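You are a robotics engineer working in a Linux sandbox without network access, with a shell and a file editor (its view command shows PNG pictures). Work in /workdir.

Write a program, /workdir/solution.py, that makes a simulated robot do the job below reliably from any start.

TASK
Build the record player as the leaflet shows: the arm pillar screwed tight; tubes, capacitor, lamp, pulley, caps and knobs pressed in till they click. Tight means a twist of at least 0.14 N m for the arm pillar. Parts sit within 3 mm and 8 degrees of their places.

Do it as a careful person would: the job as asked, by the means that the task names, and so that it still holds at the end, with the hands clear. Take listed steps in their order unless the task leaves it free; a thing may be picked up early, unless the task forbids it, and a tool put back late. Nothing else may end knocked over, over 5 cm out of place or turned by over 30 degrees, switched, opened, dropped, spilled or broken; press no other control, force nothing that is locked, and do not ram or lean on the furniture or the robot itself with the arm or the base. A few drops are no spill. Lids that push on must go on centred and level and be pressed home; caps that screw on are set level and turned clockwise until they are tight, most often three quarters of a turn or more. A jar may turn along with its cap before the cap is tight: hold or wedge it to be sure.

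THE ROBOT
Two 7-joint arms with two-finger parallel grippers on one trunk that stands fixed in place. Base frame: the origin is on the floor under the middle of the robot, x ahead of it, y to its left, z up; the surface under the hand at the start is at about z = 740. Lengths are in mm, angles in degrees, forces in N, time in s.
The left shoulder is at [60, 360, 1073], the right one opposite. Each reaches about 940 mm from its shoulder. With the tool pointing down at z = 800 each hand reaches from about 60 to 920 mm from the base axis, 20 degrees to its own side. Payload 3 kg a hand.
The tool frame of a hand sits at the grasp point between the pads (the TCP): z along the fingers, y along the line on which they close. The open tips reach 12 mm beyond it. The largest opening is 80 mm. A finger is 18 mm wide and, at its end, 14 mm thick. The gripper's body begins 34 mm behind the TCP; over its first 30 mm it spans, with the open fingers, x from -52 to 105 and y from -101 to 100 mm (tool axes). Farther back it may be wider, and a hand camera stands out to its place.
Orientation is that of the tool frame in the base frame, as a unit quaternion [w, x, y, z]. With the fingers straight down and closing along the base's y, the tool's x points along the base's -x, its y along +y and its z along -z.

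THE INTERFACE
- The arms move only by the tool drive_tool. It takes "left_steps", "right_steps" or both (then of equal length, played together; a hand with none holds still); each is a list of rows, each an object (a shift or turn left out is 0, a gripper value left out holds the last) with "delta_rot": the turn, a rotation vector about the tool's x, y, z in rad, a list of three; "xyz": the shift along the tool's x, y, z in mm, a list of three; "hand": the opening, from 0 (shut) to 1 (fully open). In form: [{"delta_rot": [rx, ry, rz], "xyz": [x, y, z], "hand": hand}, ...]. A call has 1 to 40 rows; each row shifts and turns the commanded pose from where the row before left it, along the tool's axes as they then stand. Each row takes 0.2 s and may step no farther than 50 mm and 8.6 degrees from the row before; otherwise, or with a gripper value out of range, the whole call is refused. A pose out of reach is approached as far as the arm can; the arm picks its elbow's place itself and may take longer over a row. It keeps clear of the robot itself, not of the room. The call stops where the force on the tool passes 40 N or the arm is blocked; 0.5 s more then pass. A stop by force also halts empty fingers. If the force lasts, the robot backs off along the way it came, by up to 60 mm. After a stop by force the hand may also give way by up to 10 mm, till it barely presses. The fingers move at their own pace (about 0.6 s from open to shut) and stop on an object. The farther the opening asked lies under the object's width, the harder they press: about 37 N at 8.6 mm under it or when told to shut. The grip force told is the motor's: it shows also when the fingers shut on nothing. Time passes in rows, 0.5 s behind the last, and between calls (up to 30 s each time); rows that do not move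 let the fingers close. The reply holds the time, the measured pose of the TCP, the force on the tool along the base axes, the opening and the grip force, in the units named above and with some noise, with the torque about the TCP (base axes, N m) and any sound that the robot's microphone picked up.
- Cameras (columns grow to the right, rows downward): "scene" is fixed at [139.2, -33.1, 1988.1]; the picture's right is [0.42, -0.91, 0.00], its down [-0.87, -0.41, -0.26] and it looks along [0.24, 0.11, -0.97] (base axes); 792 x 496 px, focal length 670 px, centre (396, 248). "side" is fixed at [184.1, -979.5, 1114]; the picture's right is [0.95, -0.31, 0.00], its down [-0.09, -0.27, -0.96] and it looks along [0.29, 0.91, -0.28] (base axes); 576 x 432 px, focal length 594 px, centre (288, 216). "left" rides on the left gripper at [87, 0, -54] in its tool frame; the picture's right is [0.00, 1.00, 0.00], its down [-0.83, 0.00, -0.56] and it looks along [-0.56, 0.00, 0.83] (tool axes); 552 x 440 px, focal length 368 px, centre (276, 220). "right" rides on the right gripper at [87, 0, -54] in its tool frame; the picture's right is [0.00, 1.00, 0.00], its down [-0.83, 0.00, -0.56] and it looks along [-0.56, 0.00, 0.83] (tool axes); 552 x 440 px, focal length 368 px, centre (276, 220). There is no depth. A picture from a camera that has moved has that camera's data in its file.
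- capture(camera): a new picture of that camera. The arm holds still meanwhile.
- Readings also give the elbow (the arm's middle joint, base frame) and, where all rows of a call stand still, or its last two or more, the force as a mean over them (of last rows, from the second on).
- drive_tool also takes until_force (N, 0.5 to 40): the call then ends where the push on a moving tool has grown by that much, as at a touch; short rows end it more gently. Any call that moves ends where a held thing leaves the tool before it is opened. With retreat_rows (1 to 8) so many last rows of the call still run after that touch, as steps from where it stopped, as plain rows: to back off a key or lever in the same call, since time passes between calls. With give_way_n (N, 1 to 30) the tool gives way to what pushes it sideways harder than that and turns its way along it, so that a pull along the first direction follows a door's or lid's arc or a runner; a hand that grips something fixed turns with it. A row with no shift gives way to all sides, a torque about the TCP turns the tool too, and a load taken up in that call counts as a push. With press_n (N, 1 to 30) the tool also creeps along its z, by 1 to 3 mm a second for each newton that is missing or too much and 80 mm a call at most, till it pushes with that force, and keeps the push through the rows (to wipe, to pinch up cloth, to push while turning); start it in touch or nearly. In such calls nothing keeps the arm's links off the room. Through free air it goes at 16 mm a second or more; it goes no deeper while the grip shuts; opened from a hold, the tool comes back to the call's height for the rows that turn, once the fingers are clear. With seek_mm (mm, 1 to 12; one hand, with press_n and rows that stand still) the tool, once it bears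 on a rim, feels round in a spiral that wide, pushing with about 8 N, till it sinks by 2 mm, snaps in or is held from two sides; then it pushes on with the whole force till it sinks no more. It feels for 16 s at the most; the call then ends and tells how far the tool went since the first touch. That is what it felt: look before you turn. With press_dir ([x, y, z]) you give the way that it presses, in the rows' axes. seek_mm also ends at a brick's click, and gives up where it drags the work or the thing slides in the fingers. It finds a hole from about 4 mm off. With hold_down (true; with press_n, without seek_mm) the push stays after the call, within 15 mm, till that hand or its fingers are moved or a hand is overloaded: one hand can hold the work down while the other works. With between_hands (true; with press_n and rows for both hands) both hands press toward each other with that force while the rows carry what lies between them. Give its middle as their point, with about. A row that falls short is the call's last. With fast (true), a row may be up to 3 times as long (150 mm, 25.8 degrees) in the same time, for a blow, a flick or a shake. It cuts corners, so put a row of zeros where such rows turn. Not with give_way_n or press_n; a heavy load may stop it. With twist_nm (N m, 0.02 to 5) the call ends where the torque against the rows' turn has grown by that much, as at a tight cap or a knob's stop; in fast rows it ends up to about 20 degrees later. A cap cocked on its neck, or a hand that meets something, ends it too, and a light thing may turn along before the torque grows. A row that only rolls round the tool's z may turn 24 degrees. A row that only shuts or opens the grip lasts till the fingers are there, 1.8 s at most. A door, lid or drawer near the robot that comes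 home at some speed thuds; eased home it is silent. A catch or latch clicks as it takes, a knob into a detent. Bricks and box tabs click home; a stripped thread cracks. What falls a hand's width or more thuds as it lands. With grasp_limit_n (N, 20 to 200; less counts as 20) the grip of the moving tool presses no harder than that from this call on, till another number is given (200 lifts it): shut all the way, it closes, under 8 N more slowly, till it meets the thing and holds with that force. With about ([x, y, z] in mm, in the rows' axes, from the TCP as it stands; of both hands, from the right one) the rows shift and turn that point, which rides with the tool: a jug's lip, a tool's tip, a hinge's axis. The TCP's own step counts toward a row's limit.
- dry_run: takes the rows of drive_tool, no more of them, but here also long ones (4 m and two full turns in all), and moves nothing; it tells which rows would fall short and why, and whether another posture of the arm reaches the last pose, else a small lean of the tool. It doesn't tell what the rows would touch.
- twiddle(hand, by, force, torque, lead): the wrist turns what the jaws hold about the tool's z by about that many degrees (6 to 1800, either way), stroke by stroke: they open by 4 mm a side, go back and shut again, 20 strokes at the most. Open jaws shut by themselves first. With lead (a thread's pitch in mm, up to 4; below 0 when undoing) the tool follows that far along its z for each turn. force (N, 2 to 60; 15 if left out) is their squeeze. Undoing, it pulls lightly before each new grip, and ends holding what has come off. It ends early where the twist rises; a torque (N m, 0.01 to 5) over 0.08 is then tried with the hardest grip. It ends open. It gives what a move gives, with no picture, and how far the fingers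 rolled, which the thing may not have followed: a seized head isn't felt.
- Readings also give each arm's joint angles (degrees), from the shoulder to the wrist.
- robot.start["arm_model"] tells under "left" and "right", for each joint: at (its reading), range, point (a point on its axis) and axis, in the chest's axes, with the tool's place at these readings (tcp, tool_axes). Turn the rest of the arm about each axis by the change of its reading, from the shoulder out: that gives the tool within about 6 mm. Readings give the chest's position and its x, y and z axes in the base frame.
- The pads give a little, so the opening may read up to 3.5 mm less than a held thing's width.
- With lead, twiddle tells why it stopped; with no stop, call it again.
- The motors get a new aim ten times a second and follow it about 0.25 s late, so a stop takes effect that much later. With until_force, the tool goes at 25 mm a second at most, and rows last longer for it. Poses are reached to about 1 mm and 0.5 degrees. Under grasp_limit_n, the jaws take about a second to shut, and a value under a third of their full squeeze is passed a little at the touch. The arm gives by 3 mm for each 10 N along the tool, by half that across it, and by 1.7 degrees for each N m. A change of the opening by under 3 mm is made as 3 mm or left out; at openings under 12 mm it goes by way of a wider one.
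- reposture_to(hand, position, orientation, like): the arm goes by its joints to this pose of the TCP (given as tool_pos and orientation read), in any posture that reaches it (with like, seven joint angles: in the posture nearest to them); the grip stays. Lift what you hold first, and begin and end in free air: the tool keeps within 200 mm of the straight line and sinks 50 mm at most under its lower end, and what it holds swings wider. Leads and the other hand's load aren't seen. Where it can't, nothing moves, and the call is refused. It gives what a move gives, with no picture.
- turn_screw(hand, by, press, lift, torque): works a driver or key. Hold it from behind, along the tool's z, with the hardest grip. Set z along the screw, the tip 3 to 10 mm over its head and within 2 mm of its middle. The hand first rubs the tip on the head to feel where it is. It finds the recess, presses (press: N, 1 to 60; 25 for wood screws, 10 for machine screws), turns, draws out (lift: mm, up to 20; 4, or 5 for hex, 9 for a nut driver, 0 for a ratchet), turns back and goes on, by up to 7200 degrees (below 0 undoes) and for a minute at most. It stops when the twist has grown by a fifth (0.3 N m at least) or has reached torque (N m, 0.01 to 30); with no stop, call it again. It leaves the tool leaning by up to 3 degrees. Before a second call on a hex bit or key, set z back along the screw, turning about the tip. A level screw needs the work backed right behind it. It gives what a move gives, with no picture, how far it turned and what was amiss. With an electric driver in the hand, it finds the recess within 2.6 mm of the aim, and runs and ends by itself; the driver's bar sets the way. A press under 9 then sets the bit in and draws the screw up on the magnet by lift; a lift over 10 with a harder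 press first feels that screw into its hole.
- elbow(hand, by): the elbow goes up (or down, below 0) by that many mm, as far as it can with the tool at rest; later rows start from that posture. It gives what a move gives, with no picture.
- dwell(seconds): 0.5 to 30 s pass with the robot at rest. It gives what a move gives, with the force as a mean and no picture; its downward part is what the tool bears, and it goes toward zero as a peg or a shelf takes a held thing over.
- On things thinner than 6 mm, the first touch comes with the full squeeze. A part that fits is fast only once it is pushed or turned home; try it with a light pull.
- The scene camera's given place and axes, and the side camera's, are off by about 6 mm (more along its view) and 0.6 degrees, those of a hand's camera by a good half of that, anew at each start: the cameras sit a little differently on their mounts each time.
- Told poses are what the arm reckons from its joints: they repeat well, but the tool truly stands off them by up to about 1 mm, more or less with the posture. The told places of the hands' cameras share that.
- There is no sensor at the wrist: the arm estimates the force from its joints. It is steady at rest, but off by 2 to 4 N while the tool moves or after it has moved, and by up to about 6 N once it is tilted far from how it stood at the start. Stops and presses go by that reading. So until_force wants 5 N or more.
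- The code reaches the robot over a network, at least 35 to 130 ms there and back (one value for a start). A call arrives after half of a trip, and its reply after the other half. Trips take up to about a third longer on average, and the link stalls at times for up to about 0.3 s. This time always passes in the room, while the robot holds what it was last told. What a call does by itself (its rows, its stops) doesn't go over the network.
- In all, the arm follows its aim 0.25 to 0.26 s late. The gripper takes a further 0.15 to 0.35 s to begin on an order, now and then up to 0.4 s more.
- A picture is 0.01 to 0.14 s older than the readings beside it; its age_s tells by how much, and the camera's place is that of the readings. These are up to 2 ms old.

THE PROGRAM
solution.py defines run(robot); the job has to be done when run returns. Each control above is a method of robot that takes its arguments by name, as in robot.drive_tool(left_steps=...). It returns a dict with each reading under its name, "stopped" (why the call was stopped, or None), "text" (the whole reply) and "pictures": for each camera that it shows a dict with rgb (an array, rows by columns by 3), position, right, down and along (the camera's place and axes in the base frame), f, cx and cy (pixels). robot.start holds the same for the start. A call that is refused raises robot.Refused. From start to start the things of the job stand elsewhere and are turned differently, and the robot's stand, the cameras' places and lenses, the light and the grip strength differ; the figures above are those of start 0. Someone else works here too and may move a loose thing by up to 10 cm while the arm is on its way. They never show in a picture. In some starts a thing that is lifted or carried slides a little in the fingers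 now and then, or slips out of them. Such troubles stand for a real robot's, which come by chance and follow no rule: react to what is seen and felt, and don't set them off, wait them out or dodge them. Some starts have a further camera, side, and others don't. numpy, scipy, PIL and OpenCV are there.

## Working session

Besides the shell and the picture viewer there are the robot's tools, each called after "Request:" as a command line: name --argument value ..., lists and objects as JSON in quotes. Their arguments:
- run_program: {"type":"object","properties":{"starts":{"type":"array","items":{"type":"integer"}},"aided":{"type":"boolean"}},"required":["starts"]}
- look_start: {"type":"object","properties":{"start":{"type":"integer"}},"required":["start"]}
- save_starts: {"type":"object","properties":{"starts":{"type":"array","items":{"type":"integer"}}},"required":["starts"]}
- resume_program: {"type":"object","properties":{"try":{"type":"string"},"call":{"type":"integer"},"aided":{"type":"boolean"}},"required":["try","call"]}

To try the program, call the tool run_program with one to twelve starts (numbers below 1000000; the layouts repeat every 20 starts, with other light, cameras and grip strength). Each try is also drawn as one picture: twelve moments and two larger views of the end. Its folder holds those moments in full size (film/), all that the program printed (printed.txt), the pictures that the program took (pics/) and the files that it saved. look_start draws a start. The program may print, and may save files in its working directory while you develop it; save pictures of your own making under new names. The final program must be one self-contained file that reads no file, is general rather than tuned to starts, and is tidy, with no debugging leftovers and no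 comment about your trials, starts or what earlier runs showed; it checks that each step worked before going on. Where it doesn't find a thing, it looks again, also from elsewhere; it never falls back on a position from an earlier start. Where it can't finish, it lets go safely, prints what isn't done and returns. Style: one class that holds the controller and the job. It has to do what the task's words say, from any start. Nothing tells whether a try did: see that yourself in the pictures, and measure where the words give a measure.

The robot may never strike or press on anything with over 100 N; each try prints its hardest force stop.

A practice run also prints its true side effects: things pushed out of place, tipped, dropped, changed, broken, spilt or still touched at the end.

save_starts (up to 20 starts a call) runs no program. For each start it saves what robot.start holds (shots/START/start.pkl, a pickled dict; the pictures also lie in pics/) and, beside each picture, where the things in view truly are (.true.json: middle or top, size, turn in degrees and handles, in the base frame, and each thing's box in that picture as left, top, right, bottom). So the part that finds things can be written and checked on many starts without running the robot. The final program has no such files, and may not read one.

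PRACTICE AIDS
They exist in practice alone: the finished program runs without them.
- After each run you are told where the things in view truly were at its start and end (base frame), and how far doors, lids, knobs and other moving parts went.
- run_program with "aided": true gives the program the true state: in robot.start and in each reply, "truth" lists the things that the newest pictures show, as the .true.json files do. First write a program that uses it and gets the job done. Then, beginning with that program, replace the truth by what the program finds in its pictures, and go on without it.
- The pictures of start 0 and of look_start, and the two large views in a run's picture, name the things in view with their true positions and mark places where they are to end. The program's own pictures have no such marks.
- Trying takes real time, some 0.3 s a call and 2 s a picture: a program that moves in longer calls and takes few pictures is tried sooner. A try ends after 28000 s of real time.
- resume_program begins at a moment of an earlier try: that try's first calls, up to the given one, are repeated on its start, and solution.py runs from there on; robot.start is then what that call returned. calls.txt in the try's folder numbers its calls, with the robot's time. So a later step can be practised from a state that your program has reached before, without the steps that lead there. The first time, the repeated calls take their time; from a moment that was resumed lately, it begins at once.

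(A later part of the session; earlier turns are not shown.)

```bash
cd /workdir && cat src/20_vision.py src/30_find.py
```

```text
    # ------------------------------------------------------------------ models in pictures

    @staticmethod
    def cast_solid(solid, eye, rays):
        """Where rays from the eye first meet a solid: distances (inf for a miss) and normals."""
        rays = np.where(np.abs(rays) < 1e-9, 1e-9, rays)
        if not solid.round:
            one, other = (solid.low - eye) / rays, (solid.high - eye) / rays
            entry = np.minimum(one, other)
            depth = entry.max(1)
            depth[(depth > np.maximum(one, other).min(1)) | (depth < 0)] = np.inf
            return depth, -np.sign(rays) * np.eye(3)[entry.argmax(1)]
        start, flat = eye[:2] - solid.at, rays[:, :2]
        taper = (solid.r1 - solid.r0) / (solid.z1 - solid.z0)
        height, radius = (solid.z1, solid.r1) if eye[2] > solid.z0 else (solid.z0, solid.r0)
        depth = (height - eye[2]) / rays[:, 2]
        off = np.hypot(*(start + depth[:, None] * flat).T)
        depth[(off > radius) | (off < solid.hole) | (depth < 0)] = np.inf
        normal = np.outer(-np.sign(rays[:, 2]), UP)
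        walls = [(solid.r0, taper, 1)] + ([(solid.hole, 0.0, -1)] if solid.hole else [])
        for radius, slope, side in walls:
            level = radius + slope * (eye[2] - solid.z0)
            a = (flat ** 2).sum(1) - (slope * rays[:, 2]) ** 2 + 1e-12
            b = flat @ start - level * slope * rays[:, 2]
            square = b * b - a * (start @ start - level * level)
            t = (-b - side * np.sqrt(np.maximum(square, 0))) / a
            z = eye[2] + t * rays[:, 2]
            hit = (square > 0) & (t > 0) & (t < depth) & (z >= solid.z0) & (z <= solid.z1)
            depth[hit] = t[hit]
            normal[hit, :2] = side * unit(start + t[hit, None] * flat[hit])
            normal[hit, 2] = -slope
        return depth, unit(normal)

    @staticmethod
    def may_hit(low, high, eye, rays):
        """Which rays pass through the ball round a box."""
        towards = (low + high) / 2 - eye
        return towards @ towards - np.maximum(rays @ towards, 0) ** 2 < (high - low) @ (high - low) / 4 + 1

    def cast(self, view, pixels, things):
        """What pixels should show: depth, log colour and the index of the thing (-1 for the table)."""
        rays = self.rays(view, pixels)
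        depth = (self.table - view.p[2]) / np.minimum(rays[:, 2], -1e-6)
        colour = np.tile(np.log(GREY), (len(rays), 1))
        index = np.full(len(rays), -1)
        for number, thing in enumerate(things):
            eye, local = (view.p - thing.p) @ thing.R, rays @ thing.R
            reached = np.flatnonzero(self.may_hit(*self.bounds(thing.shape), eye, local))
            for solid in thing.shape if len(reached) else ():
                near = reached[self.may_hit(solid.low, solid.high, eye, local[reached])]
                if len(near):
                    found, normal = self.cast_solid(solid, eye, local[near])
                    first = found < depth[near]
                    near = near[first]
                    shade = np.log(0.6 + 0.4 * np.maximum(normal[first] @ thing.R[2], -0.3))
                    depth[near], index[near] = found[first], number
                    colour[near] = solid.colour + shade[:, None]
        return depth, colour, index

    @staticmethod
    def bounds(shape):
        return np.min([solid.low for solid in shape], 0), np.max([solid.high for solid in shape], 0)

    def middle(self, part):
        return part.p + part.R @ np.mean(self.bounds(part.shape), 0)

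    @staticmethod
    def rays(view, pixels):
        return unit(np.c_[(pixels - view.centre) / view.f, np.ones(len(pixels))] @ view.R.T)

    @staticmethod
    def project(view, points):
        local = (points - view.p) @ view.R
        return view.centre + view.f * local[..., :2] / np.maximum(local[..., 2:], 1.0)

    @staticmethod
    def in_frame(view, pixels, border=0):
        size = np.array(view.log.shape[1::-1]) - 1
        return ((pixels >= border) & (pixels <= size - border)).all(-1)

    @staticmethod
    def sample(image, pixels):
        grid = np.asarray(pixels, np.float32)
        return cv2.remap(image, grid.reshape(len(grid), -1, 2), None, cv2.INTER_LINEAR,
                         borderMode=cv2.BORDER_REPLICATE).reshape(grid.shape[:-1] + image.shape[2:])

    @staticmethod
    def outline(shape, eye, step):
        """Points and tangents along a shape's edges and along its contours as seen from the eye."""
        points, tangents, lines = [], [], []
        for s in shape:
            if not s.round:
                for axis in range(3):
                    for corner in np.ndindex(2, 2):
                        start = np.where(np.insert(corner, axis, 0), s.high, s.low)
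                        lines.append((start, np.where(np.arange(3) == axis, s.high, start)))
                continue
            for z, r in ((s.z0, s.r0), (s.z1, s.r1), (s.z0, s.hole), (s.z1, s.hole)):
                if r:
                    angle = np.linspace(0, 2 * np.pi, max(8, int(2 * np.pi * r / step)), endpoint=False)
                    cos, sin = np.cos(angle), np.sin(angle)
                    points.append(np.c_[s.at[0] + r * cos, s.at[1] + r * sin, np.full(len(cos), z)])
                    tangents.append(np.c_[-sin, cos, 0 * cos])
            away = eye[:2] - s.at
            level = (s.r0 + (s.r1 - s.r0) * (eye[2] - s.z0) / (s.z1 - s.z0)) / (np.hypot(*away) + 1e-9)
            for side in (-1, 1) if abs(level) < 1 else ():
                angle = math.atan2(away[1], away[0]) + side * math.acos(level)
                out = np.array([math.cos(angle), math.sin(angle)])
                lines.append((np.r_[s.at + s.r0 * out, s.z0], np.r_[s.at + s.r1 * out, s.z1]))
        for start, end in lines:
            count = int(np.linalg.norm(end - start) / step + 0.5)
            if count:
                points.append(start + np.outer((np.arange(count) + 0.5) / count, end - start))
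                tangents.append(np.tile(unit(end - start), (count, 1)))
        return np.vstack(points), np.vstack(tangents)

    def edges(self, view, thing, others, spacing=3.0):
        """The thing's visible edges: points, pixels, normals and the colour step across each."""
        eye = (view.p - thing.p) @ thing.R
        low, high = self.bounds(thing.shape)
        step = spacing * np.linalg.norm(eye - (low + high) / 2) / view.f
        local, tangents = self.outline(thing.shape, eye, step)
        points = local @ thing.R.T + thing.p
        pixels = self.project(view, points)
        along = unit(self.project(view, points + 0.1 * tangents @ thing.R.T) - pixels)
        normals = np.c_[-along[:, 1], along[:, 0]]
        keep = np.flatnonzero(self.in_frame(view, pixels, 3))
        probes = pixels[keep] + np.array([0, 0.7, -0.7])[:, None, None] * normals[keep]
        depth, colour, index = self.cast(view, probes.reshape(-1, 2), [thing] + others)
        colour, index = colour.reshape(3, -1, 3), index.reshape(3, -1)
        contrast = colour[1] - colour[2]
        plain = np.linalg.norm(contrast, axis=1) > 0.4
        faint = ~plain & (index[1] != index[2])
        contrast[faint] = 1.0
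        seen = depth[:len(keep)] > np.linalg.norm(points[keep] - view.p, axis=1) - 1.0
        seen &= (plain | faint) & (index[1:] == 0).any(0)
        keep = keep[seen]
        return Record(index=keep, points=points[keep], pixels=pixels[keep], normals=normals[keep],
                      contrast=unit(contrast[seen]), faint=faint[seen])

    @staticmethod
    def response(gradient, edges):
        """How strongly colour gradients (edge, trial, colour) agree with the edges' expected steps."""
        strength = np.einsum("ntc,nc->nt", gradient, edges.contrast)
        return np.where(edges.faint[:, None], 0.7 * np.abs(strength), strength)

    def match(self, view, edges, reach):
        """For each model edge, the offset of the picture's edge along its normal, and its strength."""
        offsets = np.arange(-reach - 0.5, reach + 0.6, 0.5)
        line = edges.pixels[:, None] + offsets[:, None] * edges.normals[:, None]
        half = 0.6 * edges.normals[:, None]
        ahead, behind = self.sample(view.rgb, line + half), self.sample(view.rgb, line - half)
        mean = self.sample(view.smooth, edges.pixels)[:, None]
        strength = self.response((ahead - behind) / mean, edges)
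        middle = strength[:, 1:-1]
        peak = (middle >= strength[:, :-2]) & (middle > strength[:, 2:])
        merit = peak * np.sqrt(np.clip(middle, 0, 0.6)) * np.exp(-0.5 * (offsets[1:-1] / reach) ** 2)
        best, rows = merit.argmax(1) + 1, np.arange(len(line))
        before, top, after = (strength[rows, best + k] for k in (-1, 0, 1))
        shift = 0.25 * (before - after) / np.minimum(before - 2 * top + after, -1e-6)
        top = np.minimum(top, np.where(edges.faint, 0.13, 1.0)) * (merit.max(1) > 0)
        return offsets[best] + np.clip(shift, -0.25, 0.25), top

    def mismatch(self, view, thing, others, reach):
        """The offsets and strengths of a thing's edges, and how they change as it shifts and turns."""
        edges = self.edges(view, thing, others)
        if not len(edges.pixels):
            return np.zeros(0), np.zeros(0), np.zeros((0, 3)), np.zeros((0, 3))
        local = (edges.points - view.p) @ view.R
        slant = (edges.normals * local[:, :2]).sum(1) / local[:, 2]
        push = np.c_[edges.normals, -slant] * view.f / local[:, 2:] @ view.R.T
        return *self.match(view, edges, reach), push, edges.points

    @staticmethod
    def solve(rows, offset, strength, reach, sofar):
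        """The step that best removes the offsets, heedless of stray ones, and the share of edges that then fit."""
        trust, step = np.clip((strength - 0.05) / 0.25, 0, 1), np.zeros(len(sofar))
        for width in reach * np.array([1, 0.6, 0.4, 0.3, 0.3]):
            weight = trust / (1 + ((offset - rows @ step) / width) ** 2) ** 2
            step = np.linalg.solve(rows.T @ (rows * weight[:, None]) + np.eye(len(step)), rows.T @ (weight * offset) - sofar)
        fits = np.clip(strength / 0.15, 0, 1) * (np.abs(offset - rows @ step) < 1.2)
        return step, float(fits.sum() / max(len(fits), 1))

    def fit(self, views, thing, others, freedom, reaches=(6, 3, 2, 1.5), axes=np.eye(3), pivot=None):
        """Moves the thing till its edges lie on those of the pictures; gives the share that do.

        freedom: how far it may be expected to shift (mm) and turn (degrees) along each of the axes.
        """
        basis = np.kron(np.eye(2), axes) * np.r_[freedom[:3], np.radians(freedom[3:])]
        pivot = thing.p if pivot is None else pivot
        total, share = np.zeros(6), 0.0
        for reach in reaches:
            found = [self.mismatch(view, thing, others + [view.fingers], reach) for view in views]
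            offset, strength, push, points = map(np.concatenate, zip(*found))
            step, share = self.solve(np.c_[push, np.cross(points - pivot, push)] @ basis, offset, strength, reach, total)
            total += step
            shift, rotation = (basis @ step)[:3], spin((basis @ step)[3:])
            thing.p, thing.R, pivot = pivot + shift + rotation @ (thing.p - pivot), rotation @ thing.R, pivot + shift
        return share

    # ------------------------------------------------------------------ finding things

    def mosaic(self, views, height, hidden):
        """A map of how far a level plane looks lighter and warmer than the table, 4 mm to the cell."""
        grid = np.stack(np.meshgrid(np.arange(150, 1200, 4.0), np.arange(-800, 800, 4.0), [height], indexing="ij"), -1)[:, :, 0]
        total, count = np.zeros(grid.shape[:2]), np.zeros(grid.shape[:2])
        for view in views:
            bare = self.expect(view, hidden)[1] < 0
            light, warm = view.log.mean(2), view.log[..., 0] - view.log[..., 2]
            greyest = bare & (warm < np.percentile(warm[bare], 35)) & (light > np.percentile(light[bare], 15))
            pale = np.clip((light - np.median(light[greyest]) - 0.1) / 0.25, 0, 1)
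            pale *= np.clip((warm - np.median(warm[greyest]) - 0.01) / 0.05, 0, 1)
            pixels = self.project(view, grid)
            shown = self.in_frame(view, pixels) & (self.sample(bare.astype(np.float32), pixels) > 0.99)
            total += shown * self.sample(pale.astype(np.float32), pixels)
            count += shown
        return grid, ((total - count / 2) / np.maximum(count, 1)).astype(np.float32)

    def find_patches(self, views, middle, span, light, dark, yaws, hidden):
        """The turns and places round a middle at which one rectangle looks light and the rest of a larger one dark."""
        grid, pale = self.mosaic(views, middle[2], hidden)
        cells = np.stack(np.meshgrid(*[np.arange(-260, 261, 4.0)] * 2, [0.0], indexing="ij"), -1)[:, :, 0]
        scores = []
        for yaw in yaws:
            local = (cells @ turn("z", yaw))[..., :2]
            inner, outer = (((local >= low) & (local <= high)).all(-1) for low, high in (light, dark))
            kernel = inner / inner.sum() - (outer & ~inner) / (outer & ~inner).sum()
            scores.append(cv2.filter2D(pale, -1, kernel.astype(np.float32), borderType=cv2.BORDER_CONSTANT))
        best, turns = np.max(scores, 0), np.argmax(scores, 0)
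        peaks = np.argwhere((best == ndimage.maximum_filter(best, 9)) & (np.abs(grid - middle)[..., :2] < span).all(-1))
        peaks = sorted(map(tuple, peaks), key=lambda cell: -best[cell])[:5]
        return [(yaws[turns[cell]], grid[cell]) for cell in peaks]

    def find_deck(self, views):
        half = np.array(DECK_HALF)
        for yaw, place in self.find_patches(views, [600, 0, self.table + DECK_HEIGHT], (350, 500), (-half, half),
                                            (-half - 20, half + 20), range(-90, 90, 3), []):
            ways = [Record(name="chassis", shape=DECK, p=place, R=turn("z", yaw + more)) for more in (0, 180)]
            shown = [view for view in views if self.in_frame(view, self.project(view, place), -50)]
            shares = [np.mean([self.fit([view], copy(deck), [], (6, 6, 3, 0.3, 0.3, 2), (14, 10, 6, 3, 2)) for view in shown] or [0])
                      for deck in ways]
            if max(shares) > 0.5:
                deck = ways[int(np.argmax(shares))]
                self.fit(shown, deck, [], (6, 6, 2, 0, 0, 2), (10, 6, 4))
                return deck
        return None

    def find_leaflet(self, views):
        """The leaflet that leans behind the chassis."""
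        half, found = LEAFLET_HALF, [(0.3, None)]
        for yaw, place in self.find_patches(views, self.deck.p + [260, 0, -DECK_HEIGHT], (130, 250), ((0, -half), (30, half)),
                                            ((-25, -half - 30), (30, half + 30)), range(-30, 31, 2), [self.deck]):
            for aside in (0, -25, 25):
                R = turn("z", yaw)
                board = Record(name="leaflet", shape=LEAFLET, p=place + aside * R[:, 1], R=R @ turn("y", LEAFLET_LEAN))
                found.append((self.fit(views, board, [self.deck], (6, 15, 0.5, 0, 1, 2), (14, 10, 6, 3, 2), R), board))
        return max(found, key=lambda item: item[0])[1]

    def expect(self, view, things):
        """The picture that the known things and the fingers should give: log colours and indices."""
        height, width = view.log.shape[:2]
        pixels = np.stack(np.meshgrid(np.arange(1.5, width, 4), np.arange(1.5, height, 4)), -1)
        _, colour, index = self.cast(view, pixels.reshape(-1, 2), things + [view.fingers])
        colour, index = colour.reshape(*pixels.shape[:2], 3), index.reshape(pixels.shape[:2])
        return [cv2.resize(image.astype(np.float32), (width, height), interpolation=cv2.INTER_NEAREST) for image in (colour, index)]

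    def balance(self, view, things):
        """Takes the light's strength and tint out of a picture, and marks what the known things don't explain."""
        expected, index = self.expect(view, things)
        flat = cv2.erode((np.abs(cv2.Laplacian(expected[..., 0], -1)) < 1e-3).astype(np.uint8), np.ones((7, 7))) > 0
        bare = flat & ((index < 0) | np.isclose(expected[..., 0], math.log(BEIGE[0]), atol=0.01))
        gain = cv2.GaussianBlur(view.log, (0, 0), 0.8) - expected
        local = np.median(gain[bare], 0) if bare.any() else np.zeros(3)
        for slack, size in ((0.3, 60), (0.15, 30), (0.1, 20)):
            weight = (bare * self.likeness(gain - local, np.zeros(3), 0.08, slack)).astype(np.float32)[::4, ::4, None] + 1e-4
            small = np.concatenate([(gain - local)[::4, ::4] * (weight - 1e-4), weight], 2).astype(np.float32)
            small = cv2.GaussianBlur(small, (0, 0), size / 4)
            local = local + cv2.resize(small[..., :3] / (small[..., 3:] + 0.01), view.log.shape[1::-1])
        view.plain = (gain - local + expected).astype(np.float32)
        light = view.log.mean(2)
        glints = cv2.GaussianBlur(np.clip(light - cv2.medianBlur(light, 5) - 0.08, 0, 0.2), (0, 0), 3) / 0.012
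        view.odd = (bare * np.clip(1 - self.likeness(gain - local, np.zeros(3), 0.1, 0.22) + glints, 0, 1)).astype(np.float32)

    @staticmethod
    def likeness(seen, colour, hue_slack=None, light_slack=0.4):
        """How alike log colours are, from 0 to 1."""
        gap = seen - colour
        light = gap.mean(-1)
        if hue_slack is None:
            hue_slack = 0.09 + 0.25 * np.linalg.norm(colour - colour.mean(-1, keepdims=True), axis=-1)
        return np.exp(-0.5 * (((gap - light[..., None]) ** 2).sum(-1) / hue_slack ** 2 + (light / light_slack) ** 2))

    def seeds(self, view, key, count=4):
        """Pixels at which a part's key patch may lie."""
        colour, _, radius = key
        size = radius * view.f / (view.p[2] - self.table) * max(-view.R[2, 2], 0.7)
        like = (view.odd * self.likeness(view.plain, np.log(colour))).astype(np.float32)
        blob = cv2.GaussianBlur(like, (0, 0), 0.6 * size) - 0.8 * cv2.GaussianBlur(like, (0, 0), 1.5 * size)
        rows, columns = np.nonzero((blob == ndimage.maximum_filter(blob, int(2 * size) | 1)) & (blob > 0.07))
        order = np.argsort(-blob[rows, columns])[:count]
        return np.c_[columns, rows][order].astype(float)

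    def guesses(self, view, name, key, pixel, pose, others):
        """The likeliest places of a part in a resting pose (its axes and height) whose key patch lies near a pixel."""
        model, (lying, height) = KINDS[name], pose
        low, high = self.bounds(model.shape)
        step = min(12.0, 400 / np.linalg.norm(np.maximum(high - key[1], key[1] - low)))
        span = 360 if model.symmetry == 1 or abs(lying[2, 2]) < 0.9 else 180 if model.symmetry else 1
        scale = view.f / (view.p[2] - self.table)
        grain, reach = max(1.5, 0.8 * scale), (key[2] + 3) * scale
        shifts = np.stack(np.meshgrid(*[np.arange(-reach, reach + 0.1, grain)] * 2), -1).reshape(-1, 2)
        shifts = shifts[np.hypot(*shifts.T) < reach]
        others, found = others + [view.fingers], []
        for yaw in np.arange(0, span, step):
            R = turn("z", yaw) @ lying
            patch = R @ key[1]

            def place(at):
                ray = self.rays(view, at[None])[0]
                return view.p + ray * (height + patch[2] - view.p[2]) / min(ray[2], -0.1) - patch

            part = Record(name=name, shape=model.shape, R=R, p=place(pixel))
            edges = self.edges(view, part, others, 4 * max(1.0, scale))
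            if len(edges.pixels) > 8:
                spots = edges.pixels[:, None] + shifts
                gradient = sum(self.sample(view.slopes[k], spots) * edges.normals[:, None, k:k + 1] for k in (0, 1))
                score = np.clip(self.response(gradient, edges) / 0.3, -0.3, np.where(edges.faint, 0.5, 1)[:, None]).sum(0)
                best = np.argsort(-score)[:40]
                beside = (edges.pixels + np.array([2.5, -2.5])[:, None, None] * edges.normals).reshape(-1, 2)
                colours = self.cast(view, beside, [part] + others)[1]
                alike = self.likeness(self.sample(view.plain, beside[:, None] + shifts[best]), colours[:, None], None, 0.5).mean(0)
                score = score[best] / (len(spots) + 10) * alike
                part.p = place(pixel + shifts[best[score.argmax()]])
                found.append((score.max(), part))
        scores = np.array([score for score, _ in found])
        peaks = np.flatnonzero((scores >= np.roll(scores, 1)) & (scores >= np.roll(scores, -1)) & (scores > 0.15))
        return [found[k][1] for k in peaks[np.argsort(-scores[peaks])][:2]]

    def colour_fit(self, view, part, others):
        """How much of the part is in view, how well its colours agree, and how bare it is round it."""
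        low, high = self.bounds(part.shape)
        corners = np.array([np.where(corner, high, low) for corner in np.ndindex(2, 2, 2)])
        pixels = self.project(view, corners @ part.R.T + part.p)
        low, high = pixels.min(0), pixels.max(0)
        grid = np.stack(np.meshgrid(*np.linspace(1.1 * low - 0.1 * high, 1.1 * high - 0.1 * low, 32).T), -1).reshape(-1, 2)
        whole = self.cast(view, grid, [part])[2] == 0
        _, colour, index = self.cast(view, grid, [part] + others + [view.fingers])
        seen, framed = self.sample(view.plain, grid), self.in_frame(view, grid)
        inside = (index == 0) & framed
        ring = np.diff([ndimage.binary_dilation(whole.reshape(32, 32), iterations=k) for k in (1, 3)], axis=0).ravel()
        ring &= framed & (index != len(others) + 1)
        if not inside.any() or not ring.any():
            return 0.0, 0.0, 0.0
        return (inside.sum() / whole.sum(), self.likeness(seen[inside], colour[inside], None, 0.5).mean(),
                self.likeness(seen[ring], colour[ring] - 0.1, 0.12, 0.35).mean())

    def showing(self, views, part, others, least):
        """The views in which at least this share of a part should be seen."""
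        size = np.ptp(self.bounds(part.shape))
        views = [view for view in views if self.in_frame(view, self.project(view, part.p), -4 * size)]
        return [view for view in views if self.colour_fit(view, part, others)[0] > least]

    def judge(self, views, part, others, reaches=(4, 3, 2), freedom=(4, 4, 0, 0, 0, 8), least=0.5):
        """Fits a part to the pictures that show it; notes the share of its edges that fit, and how sure it is."""
        views, part.share, part.sure = self.showing(views, part, others, least), 0.0, 0.0
        if views:
            part.share = self.fit(views, part, others, freedom, reaches)
            _, colours, bare = np.mean([self.colour_fit(view, part, others) for view in views], 0)
            part.terms = part.share, colours, bare, len(views)  #D
            part.sure = part.share * math.sqrt(colours * bare)
        return part

    def polish(self, views, part, others, least=0.5):
        """Tries poses near that of a resting part, and the part turned end for end; gives the surest."""
        middle, aside = KINDS[part.name].keys[0][1], unit(np.cross(UP, part.R[:, 2] + 0.1 * part.R[:, 1]))
        nudges = [(0, 0, 0), (0, 3, 0), (0, -3, 0), (0, 0, 3), (0, 0, -3)]
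        if abs(part.R[2, 2]) < 0.9:
            nudges += [(5, 2, 0), (-5, 2, 0), (5, -2, 0), (-5, -2, 0), (180, 0, 0), (180, 0, 4), (180, 0, -4)]
        tries = []
        for yaw, sideways, lengthways in nudges:
            new = copy(part)
            new.R = turn("z", yaw) @ part.R
            new.p = part.p + ((part.R - new.R) @ middle) * [1, 1, 0] + sideways * aside + lengthways * np.cross(aside, UP)
            tries.append(self.judge(views, new, others, (4, 3, 2, 2), least=least))
        return max(tries, key=lambda new: new.sure)

    @cache
    def resting_poses(self, name):
        """The ways in which a part can rest on a level top, the usual one first: its axes and its origin's height."""
        model = KINDS[name]
        points, (tilt, height) = self.skin(model.shape, 2.0), model.lies or (0, 0.0)
        poses = [(turn("y", tilt), height)]
        for heading in range(0, 360 // model.symmetry if model.symmetry else 1, 90):
            ways = turn("y", np.arange(181.0)[:, None]) @ turn("z", heading)
            heights = -(ways[:, 2] @ points.T).min(1)
            middles = heights + ways[:, 2] @ points.mean(0)
            for k in np.flatnonzero((middles == ndimage.minimum_filter(middles, 31, mode="mirror")) & (middles < 40)):
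                if all(ways[k, 2] @ R[2] < 0.95 for R, _ in poses):
                    poses.append((ways[k], heights[k]))
        return poses

    def levels(self, view, pixel, others):
        """The heights of the tops on which something that shows at this pixel may lie."""
        ray = self.rays(view, pixel[None])[0]
        for top in [self.table] + [thing.p[2] + thing.shape[0].high[2] for thing in others if thing.name in ("chassis", "platter")]:
            point = view.p + ray * (top + 10 - view.p[2]) / min(ray[2], -0.1)
            above, below = self.distance(np.array([point, point - 10 * UP]), others)
            if above > 0 and (top == self.table or below < 1) and self.within_reach(point):
                yield top

    def candidates(self, views, name, poses, others):
        """The places at which the pictures may show a part of this kind in one of the poses, the surest first."""
        found = []
        for view in views:
            for key, pixel in [(key, pixel) for key in KINDS[name].keys for pixel in self.seeds(view, key)]:
                for pose in [(R, top + height) for top in self.levels(view, pixel, others) for R, height in poses]:
                    for part in self.guesses(view, name, key, pixel, pose, others):
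                        if not any(self.alike(part, old) for old in found):
                            found.append(self.judge(views, part, others))
        best = []
        for part in sorted(found, key=lambda part: -part.sure):
            rivals = [other for other in best if other.R[2] @ part.R[2] > 0.95]
            if len(best) < 3 + len(poses) and part.sure > SURE / 2 and not self.overlap(part, rivals):
                best.append(self.polish(views, part, others))
        for part in best:
            part.sure *= 1.0 if part.R[2] @ poses[0][0][2] > 0.95 else 0.92
        return sorted(best, key=lambda part: -part.sure)

    @staticmethod
    def alike(one, other):
        """Whether two poses of a part come to nearly the same."""
        symmetry, cosines = KINDS[one.name].symmetry, (one.R * other.R).sum(0)
        around = abs(cosines[0]) if symmetry == 2 else cosines[0] if symmetry else 1.0
        return np.linalg.norm(one.p - other.p) < 2.5 and min(around, cosines[2]) > 0.99

    def within_reach(self, point):
        return point[0] > 180 and self.distance(point[None], self.surroundings)[0] > 0

    def overlap(self, part, others):
        """Whether the part would share its room with one of the others."""
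        core = np.array([np.mean(self.bounds([solid]), 0) for solid in part.shape]) @ part.R.T + part.p
        return bool(others) and self.distance(core, others).min() < 0.5

    def missing(self):
        """The names of the parts that aren't accounted for."""
        known = self.things() + [arm.load for arm in self.arms if arm.load]
        return Counter(step.name for step in STEPS) - Counter(thing.name for thing in known)

    def forget(self, part):
        self.loose = [other for other in self.loose if other is not part]

    def take_stock(self, views, fallen=True):
        """Forgets the loose parts that the pictures don't bear out, and looks in them for all that are missing."""
        for view in views:
            self.balance(view, self.things())
        for part in self.loose:
            others = self.things(but=part)
            if self.showing(views, part, others, 0.8):
                seen = self.judge(views, copy(part), others)
                if seen.sure < SURE and seen.share < 0.75:
                    self.log('refuted', part.name, part.p, seen.sure, seen.share)  #D
                    self.forget(part)
        known, found = self.things(), []
        for view in views if self.missing() else ():
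            self.balance(view, known)
        for name in self.missing():
            found += self.candidates(views, name, self.resting_poses(name)[:None if fallen else 1], known)
        for part in sorted(found, key=lambda part: -part.sure):
            if part.name in self.missing() and part.sure > DOUBTFUL and not self.overlap(part, self.things()):
                self.loose.append(part)
                self.log('found', part.name, part.p, part.R[2], part.sure)  #D
        self.log('stock', len(views), 'missing', list(self.missing()))  #D
```

```bash
cd /workdir && cat src/40_arms.py src/45_look.py
```

```text
    # ------------------------------------------------------------------ the arms' geometry

    def read_arm(self, side, sign):
        model, chest = self.robot.start["arm_model"][side], np.array(self.robot.start["chest position"])
        axes = unit(np.array(model["axis"]))
        tool = Rotation.from_matrix(np.array(model["tool_axes"]).T).as_matrix()
        return Record(side=side, sign=sign, zero=np.radians(model["at"]), limits=np.radians(model["range"]),
                      points=chest + model["point"], axes=axes, tcp=chest + model["tcp"], tool=tool, load=None)

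    @staticmethod
    def forward(arm, q):
        """For rows of joint angles: the tool's places and axes, and the joints' points and axes."""
        R, shift = np.tile(np.eye(3), (len(q), 1, 1)), np.zeros((len(q), 3))
        points, axes = [], []
        for point, axis, angle in zip(arm.points, arm.axes, (q - arm.zero).T):
            points.append(R @ point + shift)
            axes.append(R @ axis)
            R = R @ spin(np.outer(angle, axis))
            shift = points[-1] - R @ point
        return R @ arm.tcp + shift, R @ arm.tool, np.stack(points, 1), np.stack(axes, 1)

    def inverse(self, arm, p, R, q, rounds=30):
        """Joint angles that give the tool's poses, found from q on with its swivel kept, and whether they do."""
        swivel = q[:, 2].copy()
        for left in range(rounds, -1, -1):
            tool_p, tool_R, points, axes = self.forward(arm, q)
            error = np.c_[(p - tool_p) / 300, rotvec(R @ tool_R.swapaxes(1, 2))]
            if left:
                J = np.concatenate([np.cross(axes, tool_p[:, None] - points) / 300, axes], 2).swapaxes(1, 2)
                wish = np.zeros_like(q)
                wish[:, 2] = 0.4 * (swivel - q[:, 2]) * (left > 4)
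                rest = error[..., None] - J @ wish[..., None]
                step = wish + (J.swapaxes(1, 2) @ np.linalg.solve(J @ J.swapaxes(1, 2) + 1e-3 * np.eye(6), rest))[..., 0]
                q = np.clip(q + step / np.maximum(1, np.abs(step).max(1, keepdims=True) / 0.4), *arm.limits.T)
        return q, np.linalg.norm(error, axis=1) < 0.003

    def postures(self, arm, p, R):
        """The easiest posture for each of the tool's poses, and what it costs (inf where there is none)."""
        swivels = (0.0, -0.6, 0.6)
        p, R = np.tile(p, (len(swivels), 1)), np.tile(R, (len(swivels), 1, 1))
        q = np.tile(NEAT_POSTURE, (len(p), 1))
        wrist = p - 200 * R[:, :, 2] - arm.points[0]
        q[:, 0] = np.arctan2(wrist[:, 1], wrist[:, 0]) * arm.axes[0, 2]
        _, tool, _, axes = self.forward(arm, q)
        rest = tool.swapaxes(1, 2) @ R
        roll = np.arctan2(rest[:, 1, 0] - rest[:, 0, 1], rest[:, 0, 0] + rest[:, 1, 1])
        middle = arm.limits[6].mean()
        q[:, 6] = (roll * (axes[0, 6] @ tool[0, :, 2]) - middle + np.pi) % (2 * np.pi) - np.pi + middle
        q[:, 2] = np.repeat(swivels, len(p) // len(swivels))
        q, reached = self.inverse(arm, p, R, q)
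        cost = np.where(reached, self.strain(arm, q), np.inf).reshape(len(swivels), -1)
        best, poses = cost.argmin(0), np.arange(cost.shape[1])
        return q.reshape(len(swivels), -1, 7)[best, poses], cost[best, poses]

    @staticmethod
    def strain(arm, q):
        """The cost of postures: joints near their limits, a straight wrist or elbow, a twisted arm."""
        spare = np.degrees(np.minimum(q - arm.limits[:, 0], arm.limits[:, 1] - q))
        spare[:, 3] = np.minimum(spare[:, 3], np.degrees(q[:, 3]) - 24)
        spare[:, 5] = np.minimum(spare[:, 5], np.degrees(q[:, 5]) - 10)
        cost = 2 * np.exp(-spare / 8).sum(1) + 0.5 * q[:, 2] ** 2 + 0.15 * q[:, 4] ** 2 + 0.02 * (q[:, 6] - arm.limits[6].mean()) ** 2
        return np.where(spare.min(1) > 4, cost, np.inf)

    # ------------------------------------------------------------------ keeping clear

    def distance(self, points, things, most=60.0):
        """The distance of points from the nearest of the things (below 0 inside), up to a limit."""
        flat = points.reshape(-1, 3)
        nearest = np.full(len(flat), most)
        span_low, span_high = flat.min(0) - most, flat.max(0) + most
        for thing in things:
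            low, high = self.bounds(thing.shape)
            middle, half = thing.p + thing.R @ (low + high) / 2, np.abs(thing.R) @ (high - low) / 2
            if (middle + half < span_low).any() or (middle - half > span_high).any():
                continue
            near = np.flatnonzero((np.abs(flat - middle) < half + most).all(1))
            x, y, z = ((flat[near] - thing.p) @ thing.R).T
            best = nearest[near]
            for s in thing.shape:
                gaps = [np.maximum(s.low[2] - z, z - s.high[2])]
                if s.round:
                    gaps.append(np.hypot(x - s.at[0], y - s.at[1]) - max(s.r0, s.r1))
                else:
                    gaps += [np.maximum(s.low[0] - x, x - s.high[0]), np.maximum(s.low[1] - y, y - s.high[1])]
                outside = np.sqrt(sum(np.maximum(gap, 0) ** 2 for gap in gaps))
                best = np.minimum(best, np.where(outside > 0, outside, np.max(gaps, 0)))
            nearest[near] = best
        return nearest.reshape(points.shape[:-1])

    @staticmethod
    def skin(shape, step):
        """Points all over the surface of a shape."""
        points = []
        for s in shape:
            lines = [np.linspace(low, high, math.ceil((high - low) / step) + 1) for low, high in zip(s.low, s.high)]
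            grid = np.stack(np.meshgrid(*lines), -1).reshape(-1, 3)
            grid = grid[((grid == s.low) | (grid == s.high)).any(1)]
            if s.round:
                out = grid[:, :2] - s.at
                grid[:, :2] = s.at + unit(out) * np.abs(out).max(1, keepdims=True)
            points.append(grid)
        return np.vstack(points)

    def arm_balls(self, arm, q):
        """The middles (posture, ball, xyz) and the radii of balls that enclose the arm, the hand's last."""
        p, R, points, axes = self.forward(arm, q)
        backward = {4: points[:, 3] - points[:, 4], 6: -R[:, :, 2]}
        for joint, way in backward.items():
            axes[:, joint] *= np.sign((axes[:, joint] * way).sum(1, keepdims=True))
        middles = [points[:, joint] + along * axes[:, axis] for joint, axis, along, _ in ARM_BALLS]
        return np.stack(middles + [p - 60 * R[:, :, 2]], 1), np.array([ball[3] for ball in ARM_BALLS] + [125.0])

    def arm_gaps(self, arm, q, things, other_q=None):
        """How far the arm's links stay from everything, the other arm included, in each posture."""
        other = self.other(arm)
        middles, radii = self.arm_balls(arm, q)
        links = np.minimum(self.distance(middles[:, :-1], things + self.surroundings, 160.0), middles[:, :-1, 2] - self.table)
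        links[:, :3] = np.minimum(links[:, :3], self.distance(middles[:, :3], self.columns, 160.0))
        others, other_radii = self.arm_balls(other, (other.rest if other_q is None else other_q)[None])
        apart = np.linalg.norm(middles[:, :, None] - others[0], axis=3) - other_radii - 30
        return np.minimum((links - radii[:-1]).min(1), (apart.min(2) - radii).min(1))

    def gaps(self, points, p, R, things, most=25.0):
        """How far points of the tool stay from the table and from the things, in each of its poses."""
        placed = p[:, None] + points @ R.swapaxes(1, 2)
        return placed[..., 2].min(1) - self.table, self.distance(placed, things + self.surroundings + self.columns, most).min(1)

    def other(self, arm):
        return next(other for other in self.arms if other is not arm)

    def path_gaps(self, arm, q, other_q):
        """How far the whole arm, with its hand and load, stays from everything in each posture."""
        points = [self.skin(HAND + mirrored(arm.width, FINGERTIP + STEM), 16.0)]
        if arm.load:
            points.append(self.skin(arm.load.shape, 10.0) @ arm.load.R.T + arm.load.p)
        p, R = self.forward(arm, q)[:2]
        things = self.things()
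        return np.min([*self.gaps(np.vstack(points), p, R, things, 60.0), self.arm_gaps(arm, q, things, other_q)], 0)

    # ------------------------------------------------------------------ moving

    def absorb(self, reply):
        for arm in self.arms:
            w, x, y, z = reply[f"{arm.side}_orientation"]
            arm.p, arm.R = np.array(reply[f"{arm.side}_tool_pos"], float), Rotation.from_quat([x, y, z, w]).as_matrix()
            arm.q, arm.width = np.radians(reply[f"{arm.side}_joint angles"]), reply[f"{arm.side}_grip_width"]
            arm.force = np.array(reply[f"{arm.side}_contact_force"])
        self.heard += "".join(line for line in reply.get("text", "").splitlines() if line.startswith("heard"))
        return reply

    def command(self, control, **arguments):
        """Calls one of the robot's controls, and makes sure that the hands still hold what they held."""
        try:
            reply = self.absorb(getattr(self.robot, control)(**arguments))
        except self.robot.Refused as refusal:
            raise Trouble(f"{control} was refused: {refusal}") from refusal
        self.watch(control, arguments, reply)  #D
        for arm in self.arms:
            if arm.load and arm.width < 0.55 * arm.load.width:
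                name, arm.load = arm.load.name, None
                raise Trouble(f"the {name} slipped out of the fingers")
        return reply

    def drive(self, arm, rows, **stops):
        return self.command("drive_tool", **{f"{arm.side}_steps": rows}, **stops)

    def pause(self, arm, rows=1):
        return self.drive(arm, [{"xyz": [0, 0, 0]}] * rows)

    def glide(self, arm, p, R=None, step=30.0, **stops):
        """Moves the tool along a straight line; gives the reply."""
        rotation = np.zeros(3) if R is None else rotvec(arm.R.T @ R)
        count = max(1, math.ceil(np.linalg.norm(p - arm.p) / step), math.ceil(np.degrees(np.linalg.norm(rotation)) / 6))
        rows = [{"xyz": ((p - arm.p) / count @ arm.R @ spin(rotation * row / count)).tolist(),
                 "delta_rot": (rotation / count).tolist()} for row in range(count)]
        for first in range(0, count, 40):
            reply = self.drive(arm, rows[first:first + 40], **stops)
            if reply["stopped"]:
                break
        return reply

    def move(self, arm, p, R=None, **stops):
        """Moves the tool straight through free air."""
        if self.glide(arm, p, R, **stops)["stopped"]:
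            raise Trouble("the hand met something on its way")

    def lower(self, arm, p, R, force=8.0):
        """Goes down slowly, the last of the way gently; tells how far short of the place something stopped it."""
        for height, step in ((5.0, CAUTIOUS), (0.0, GENTLE)):
            if arm.p[2] > p[2] + height and self.glide(arm, p + height * UP, R, step, until_force=force)["stopped"]:
                return arm.p[2] - p[2]
        return 0.0

    def approach(self, arm, p, R):
        """Goes slowly to a place where nothing should be."""
        if self.glide(arm, p, R, CAUTIOUS, until_force=10)["stopped"]:
            raise Trouble("the hand met something on its way down")

    def rise(self, arm, height):
        """Goes straight up, slowly at first."""
        start = arm.p
        for way, step in ((min(height, 24), 4), (height, 15)):
            if self.glide(arm, start + way * UP, step=step)["stopped"] and arm.p[2] < start[2] + way / 2:
                raise Trouble("the hand is held back on its way up")

    def aim(self, arm, p, R):
        """Brings the tool to a pose as exactly as it goes."""
        for _ in range(4):
            if np.linalg.norm(p - arm.p) < 0.25 and np.degrees(np.linalg.norm(rotvec(arm.R.T @ R))) < 0.25:
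                break
            self.move(arm, p, R, step=CAUTIOUS)
            self.pause(arm, 2)

    def set_opening(self, arm, opening, **limits):
        self.drive(arm, [{"hand": float(np.clip(opening / 80, 0, 1))}], **limits)

    def raised(self, arm, q, height):
        """The posture in which the tool stands higher up, drawn in as far as it has to be."""
        p, R = self.forward(arm, q[None])[:2]
        inward = unit((arm.points[0] - p[0]) * [1, 1, 0])
        targets = np.r_[p[0, :2], max(p[0, 2], height)] + np.outer([0, 40, 90], inward)
        found, reached = self.inverse(arm, targets, np.tile(R, (3, 1, 1)), np.tile(q, (3, 1)))
        return found[reached][0] if reached.any() else q

    def travel(self, arm, goal):
        """Brings the arm into a posture by the first route that keeps well clear of everything."""
        other = self.other(arm)
        if goal is not arm.rest and np.abs(other.q - other.rest).max() > 0.1:
            self.travel(other, other.rest)
        best, most = None, -np.inf
        for route in self.routes(arm, arm.q, goal):
            path = np.vstack([np.linspace(a, b, 2 + int(np.abs(b - a).max() / 0.05)) for a, b in zip(route, route[1:])])
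            gaps, p = self.path_gaps(arm, path, other.q), self.forward(arm, path)[0]
            near_ends = np.min([gaps[end] - 3 + 0.1 * np.linalg.norm(p - p[end], axis=1) for end in (0, -1)], 0)
            margin = (gaps - np.minimum(near_ends, 45.0)).min()
            if margin > most and (gaps > np.minimum(near_ends, 12.0)).all():
                best, most = route, margin
            if most > 0:
                break
        if best is None:
            raise Trouble("there is no clear way for the arm")
        for a, b in zip(best, best[1:]):
            for q in np.linspace(a, b, 2 + int(np.abs(b - a).max() / 1.2))[1:]:
                self.reposture(arm, q)

    def routes(self, arm, start, goal):
        """Lists of postures to go through, the lowest and most direct first."""
        yield [start, goal]
        for height in self.table + np.array([180.0, 250.0, 340.0]):
            up, over = self.raised(arm, start, height), self.raised(arm, goal, height)
            yield from ([start, up, goal], [start, over, goal], [start, up, over, goal])
        for roll in (up[6], over[6]):
            yield [start, up, np.r_[arm.rest[:6], roll], over, goal]
        for share, detour in zip(np.tile([0.2, 0.5, 0.8], 15), np.random.default_rng(0).normal(0, 0.35, (45, 7))):
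            via = start + share * (goal - start) + detour
            if np.isfinite(self.strain(arm, via[None])[0]):
                yield [start, via, goal]

    def reposture(self, arm, q):
        if np.abs(q - arm.q).max() > 0.01:
            p, R = self.forward(arm, q[None])[:2]
            x, y, z, w = Rotation.from_matrix(R[0]).as_quat().tolist()
            reply = self.command("reposture_to", hand=arm.side, position=p[0].tolist(), orientation=[w, x, y, z],
                                 like=np.degrees(q).tolist())
            if reply["stopped"]:
                raise Trouble(f"the arm was stopped on its way: {reply['stopped']}")

    def park(self):
        for arm in sorted(self.arms, key=lambda arm: -arm.sign * arm.p[1]):
            self.travel(arm, arm.rest)

    # ------------------------------------------------------------------ looking

    def read_camera(self, arm):
        """Where the hand's camera is said to sit in the tool's frame."""
        picture = self.robot.start["pictures"][arm.side]
        axes = Rotation.from_matrix(np.array([picture["right"], picture["down"], picture["along"]]).T).as_matrix()
        return Record(p=(picture["position"] - arm.p) @ arm.R, R=arm.R.T @ axes)

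    def look(self, arm):
        """Takes a picture with the arm's camera, once the arm has come to rest."""
        self.pause(arm, 2)
        reply = self.robot.capture(camera=arm.side)
        self.keep(arm, reply)  #D
        return self.view_of(arm, reply["pictures"][arm.side])

    def view_of(self, arm, picture):
        rgb = picture["rgb"].astype(np.float32)
        view = Record(arm=arm, rgb=rgb, log=np.log(rgb + 8), smooth=cv2.GaussianBlur(rgb, (0, 0), 1.5) + 8,
                      f=picture["f"], centre=np.array([picture["cx"], picture["cy"]]) - 0.5,
                      fingers=Record(shape=mirrored(arm.width, FINGER_SEEN), p=arm.p, R=arm.R))
        view.slopes = [cv2.Sobel(cv2.GaussianBlur(rgb, (0, 0), 0.8), -1, *order, scale=0.25) / view.smooth
                       for order in ((1, 0), (0, 1))]
        self.mount(view)
        return view

    @staticmethod
    def mount(view):
        """Puts a view's camera on the hand, as well as its place there is known."""
        tool, camera = view.fingers, view.arm.camera
        view.p, view.R = tool.p + tool.R @ camera.p, tool.R @ camera.R

    def look_from(self, arm, q):
        self.travel(arm, q)
        return self.look(arm)

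    def survey(self, shift=0):
        """Pictures of the whole table from high above; with a shift, from other places."""
        views = []
        for arm in self.arms:
            for x, y, tilt, yaw in ((420, 470, 32, 0), (570, 470, 12, 0), (540, 150, 12, -15), (420, 150, 32, -15)):
                R = turn("z", (yaw + shift / 3) * arm.sign) @ turn("y", tilt) @ TOOL_DOWN
                p = np.array([x, (y - shift) * arm.sign, self.table + 410]) - R @ arm.camera.p
                views.append(self.look_from(arm, self.postures(arm, p[None], R[None])[0][0]))
        return views

    def look_at(self, target, distance, yaw=None, slant=0.0, arms=None):
        """Pictures of a point (one, or none if it can't be had) from the nearest clear pose to the wished one.

        yaw is the heading of the camera's view, slant how far it looks ahead instead of straight down.
        """
        grid = np.stack(np.meshgrid(np.arange(-180, 180, 20.0), [-10, 0, 12, 24, 34, 46], [1, 1.3]), -1).reshape(-1, 3)
        R = turn("z", grid[:, :1]) @ turn("y", 34 - grid[:, 1:2]) @ TOOL_DOWN
        wish = np.abs(grid[:, 1] - slant) / 20 + 3 * (grid[:, 2] - 1)
        if yaw is not None:
            wish += np.abs((grid[:, 0] - yaw + 180) % 360 - 180) / 25
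        found = []
        for arm in arms or self.arms:
            eyes = target - distance * grid[:, 2:] * (R @ arm.camera.R[:, 2])
            q, cost = self.postures(arm, eyes - R @ arm.camera.p, R)
            cost += wish + np.linalg.norm(eyes - arm.p, axis=1) / 500
            found += [(cost[k], arm, q[k], eyes[k]) for k in np.flatnonzero(np.isfinite(cost))]
        for _, arm, q, eye in sorted(found, key=lambda item: item[0]):
            sight = np.linspace(eye, target, 40)[:-5]
            if self.distance(sight, self.things()).min() > 5 and self.path_gaps(arm, q[None], self.other(arm).rest)[0] > 30:
                return [self.look_from(arm, q)]
        return []

    def look_twice(self, target, distance, slant):
        """Pictures of a point from two sides."""
        views = self.look_at(target, distance, None, slant)
        for first in list(views):
            yaw = math.degrees(math.atan2(first.R[1, 2], first.R[0, 2]))
            views += self.look_at(target, distance, yaw - math.copysign(90, yaw), slant, [first.arm])
        return views

    def scan(self, yaw=0.0, slant=0.0):
        """Pictures of the chassis and of the table all round it, near enough to tell the parts apart."""
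        spots = [(170, 490), (0, 490), (-170, 490), (-170, 260), (0, 260), (170, 260), (170, 80), (-190, 80)]
        spots = [(x, y, -DECK_HEIGHT) for x, y in spots] + [(0, 80, DECK_HEIGHT)] * bool(self.loose or self.built)
        return [view for arm in self.arms for spot in np.multiply(spots, [1, arm.sign, 1])
                for view in self.look_at(self.deck.p + self.deck.R @ spot, 280, yaw * arm.sign, slant, [arm])]

    def calibrate(self):
        """Finds how both cameras truly sit, and with that the chassis, from views of it all round."""
        places = []
        for arm in self.arms:
            target = self.deck.p + self.deck.R @ [20, 20 * arm.sign, 0]
            sides = ((0, 0, 270), (80, 34, 250), (-80, 34, 250), (-130 * arm.sign, 0, 230), (0, 34, 220))
            views = [view for yaw, slant, distance in sides for view in self.look_at(target, distance, yaw, slant, [arm])]
            places += self.adjust_camera(arm, views)
        self.deck.p = np.mean([deck.p for deck in places], 0)
        self.deck.R = Rotation.from_matrix([deck.R for deck in places]).mean().as_matrix()
        self.deck.R = turn("z", np.degrees(rotvec(self.deck.R)[2]))
        self.table = self.deck.p[2] - DECK_HEIGHT

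    def adjust_camera(self, arm, views):
        """Sets the camera so that the chassis is level and alike in all views and the pads are in their place."""
        sights = []
        for view in views:
            deck = copy(self.deck)
            self.fit([view], deck, [], (4, 4, 4, 1, 1, 1), (16, 12, 8, 6))
            if self.fit([view], deck, [], (4, 4, 4, 1, 1, 1), (4, 3, 2, 1.5)) > 0.6:
                sights.append((view, (deck.p - view.p) @ view.R, view.R.T @ deck.R))
        if len(sights) < 3:
            raise Trouble("the chassis doesn't show well enough to set the camera by")
        told = arm.camera

        def misfit(x, pads):
            arm.camera = camera = Record(p=told.p + x[:3], R=told.R @ spin(np.radians(x[3:6])))
            errors = [x[:3] / 3, x[3:6] / 0.5]
            if pads:
                errors += [(camera.p + camera.R @ pads.p) / 0.15, [np.degrees(rotvec(camera.R @ pads.R)[2]) / 0.07]]
            for view, p, R in sights:
                self.mount(view)
                errors += [(view.p + view.R @ p - self.deck.p - x[6:9]) / 0.5,
                           (np.degrees(rotvec(view.R @ R @ self.deck.R.T)) - x[9] * UP) / 0.1]
            return np.concatenate(errors)

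        pads = None
        for _ in range(2):
            misfit(least_squares(misfit, np.zeros(10), loss="soft_l1", args=[pads]).x, pads)
            pads = pads or self.find_pads([view for view, _, _ in sights])
        return [Record(p=view.p + view.R @ p, R=view.R @ R) for view, p, R in sights]

    def find_pads(self, views):
        """The tool's pose in the camera's frame, by the outer edges of the pads, which all the views share."""
        view, tool = copy(views[0]), views[0].fingers
        view.rgb = np.mean([view.rgb for view in views], 0)
        view.smooth = np.mean([view.smooth for view in views], 0)
        low, high = self.bounds(tool.shape[:2])
        pads = Record(shape=[box(*zip(low, high), BLACK)], p=tool.p, R=tool.R)
        gap = box(*zip(low + [-1, 8, -1], high + [1, -8, 1]), GREY)
        for reach in (14, 12, 9, 6, 4, 3, 2, 1.5):
            view.fingers = Record(shape=[gap] + tool.shape[4:], p=pads.p, R=pads.R)
            self.fit([view], pads, [], (1, 1, 1, 0, 0, 0.3), (reach,), tool.R)
        return Record(p=(pads.p - view.p) @ view.R, R=view.R.T @ pads.R)
```

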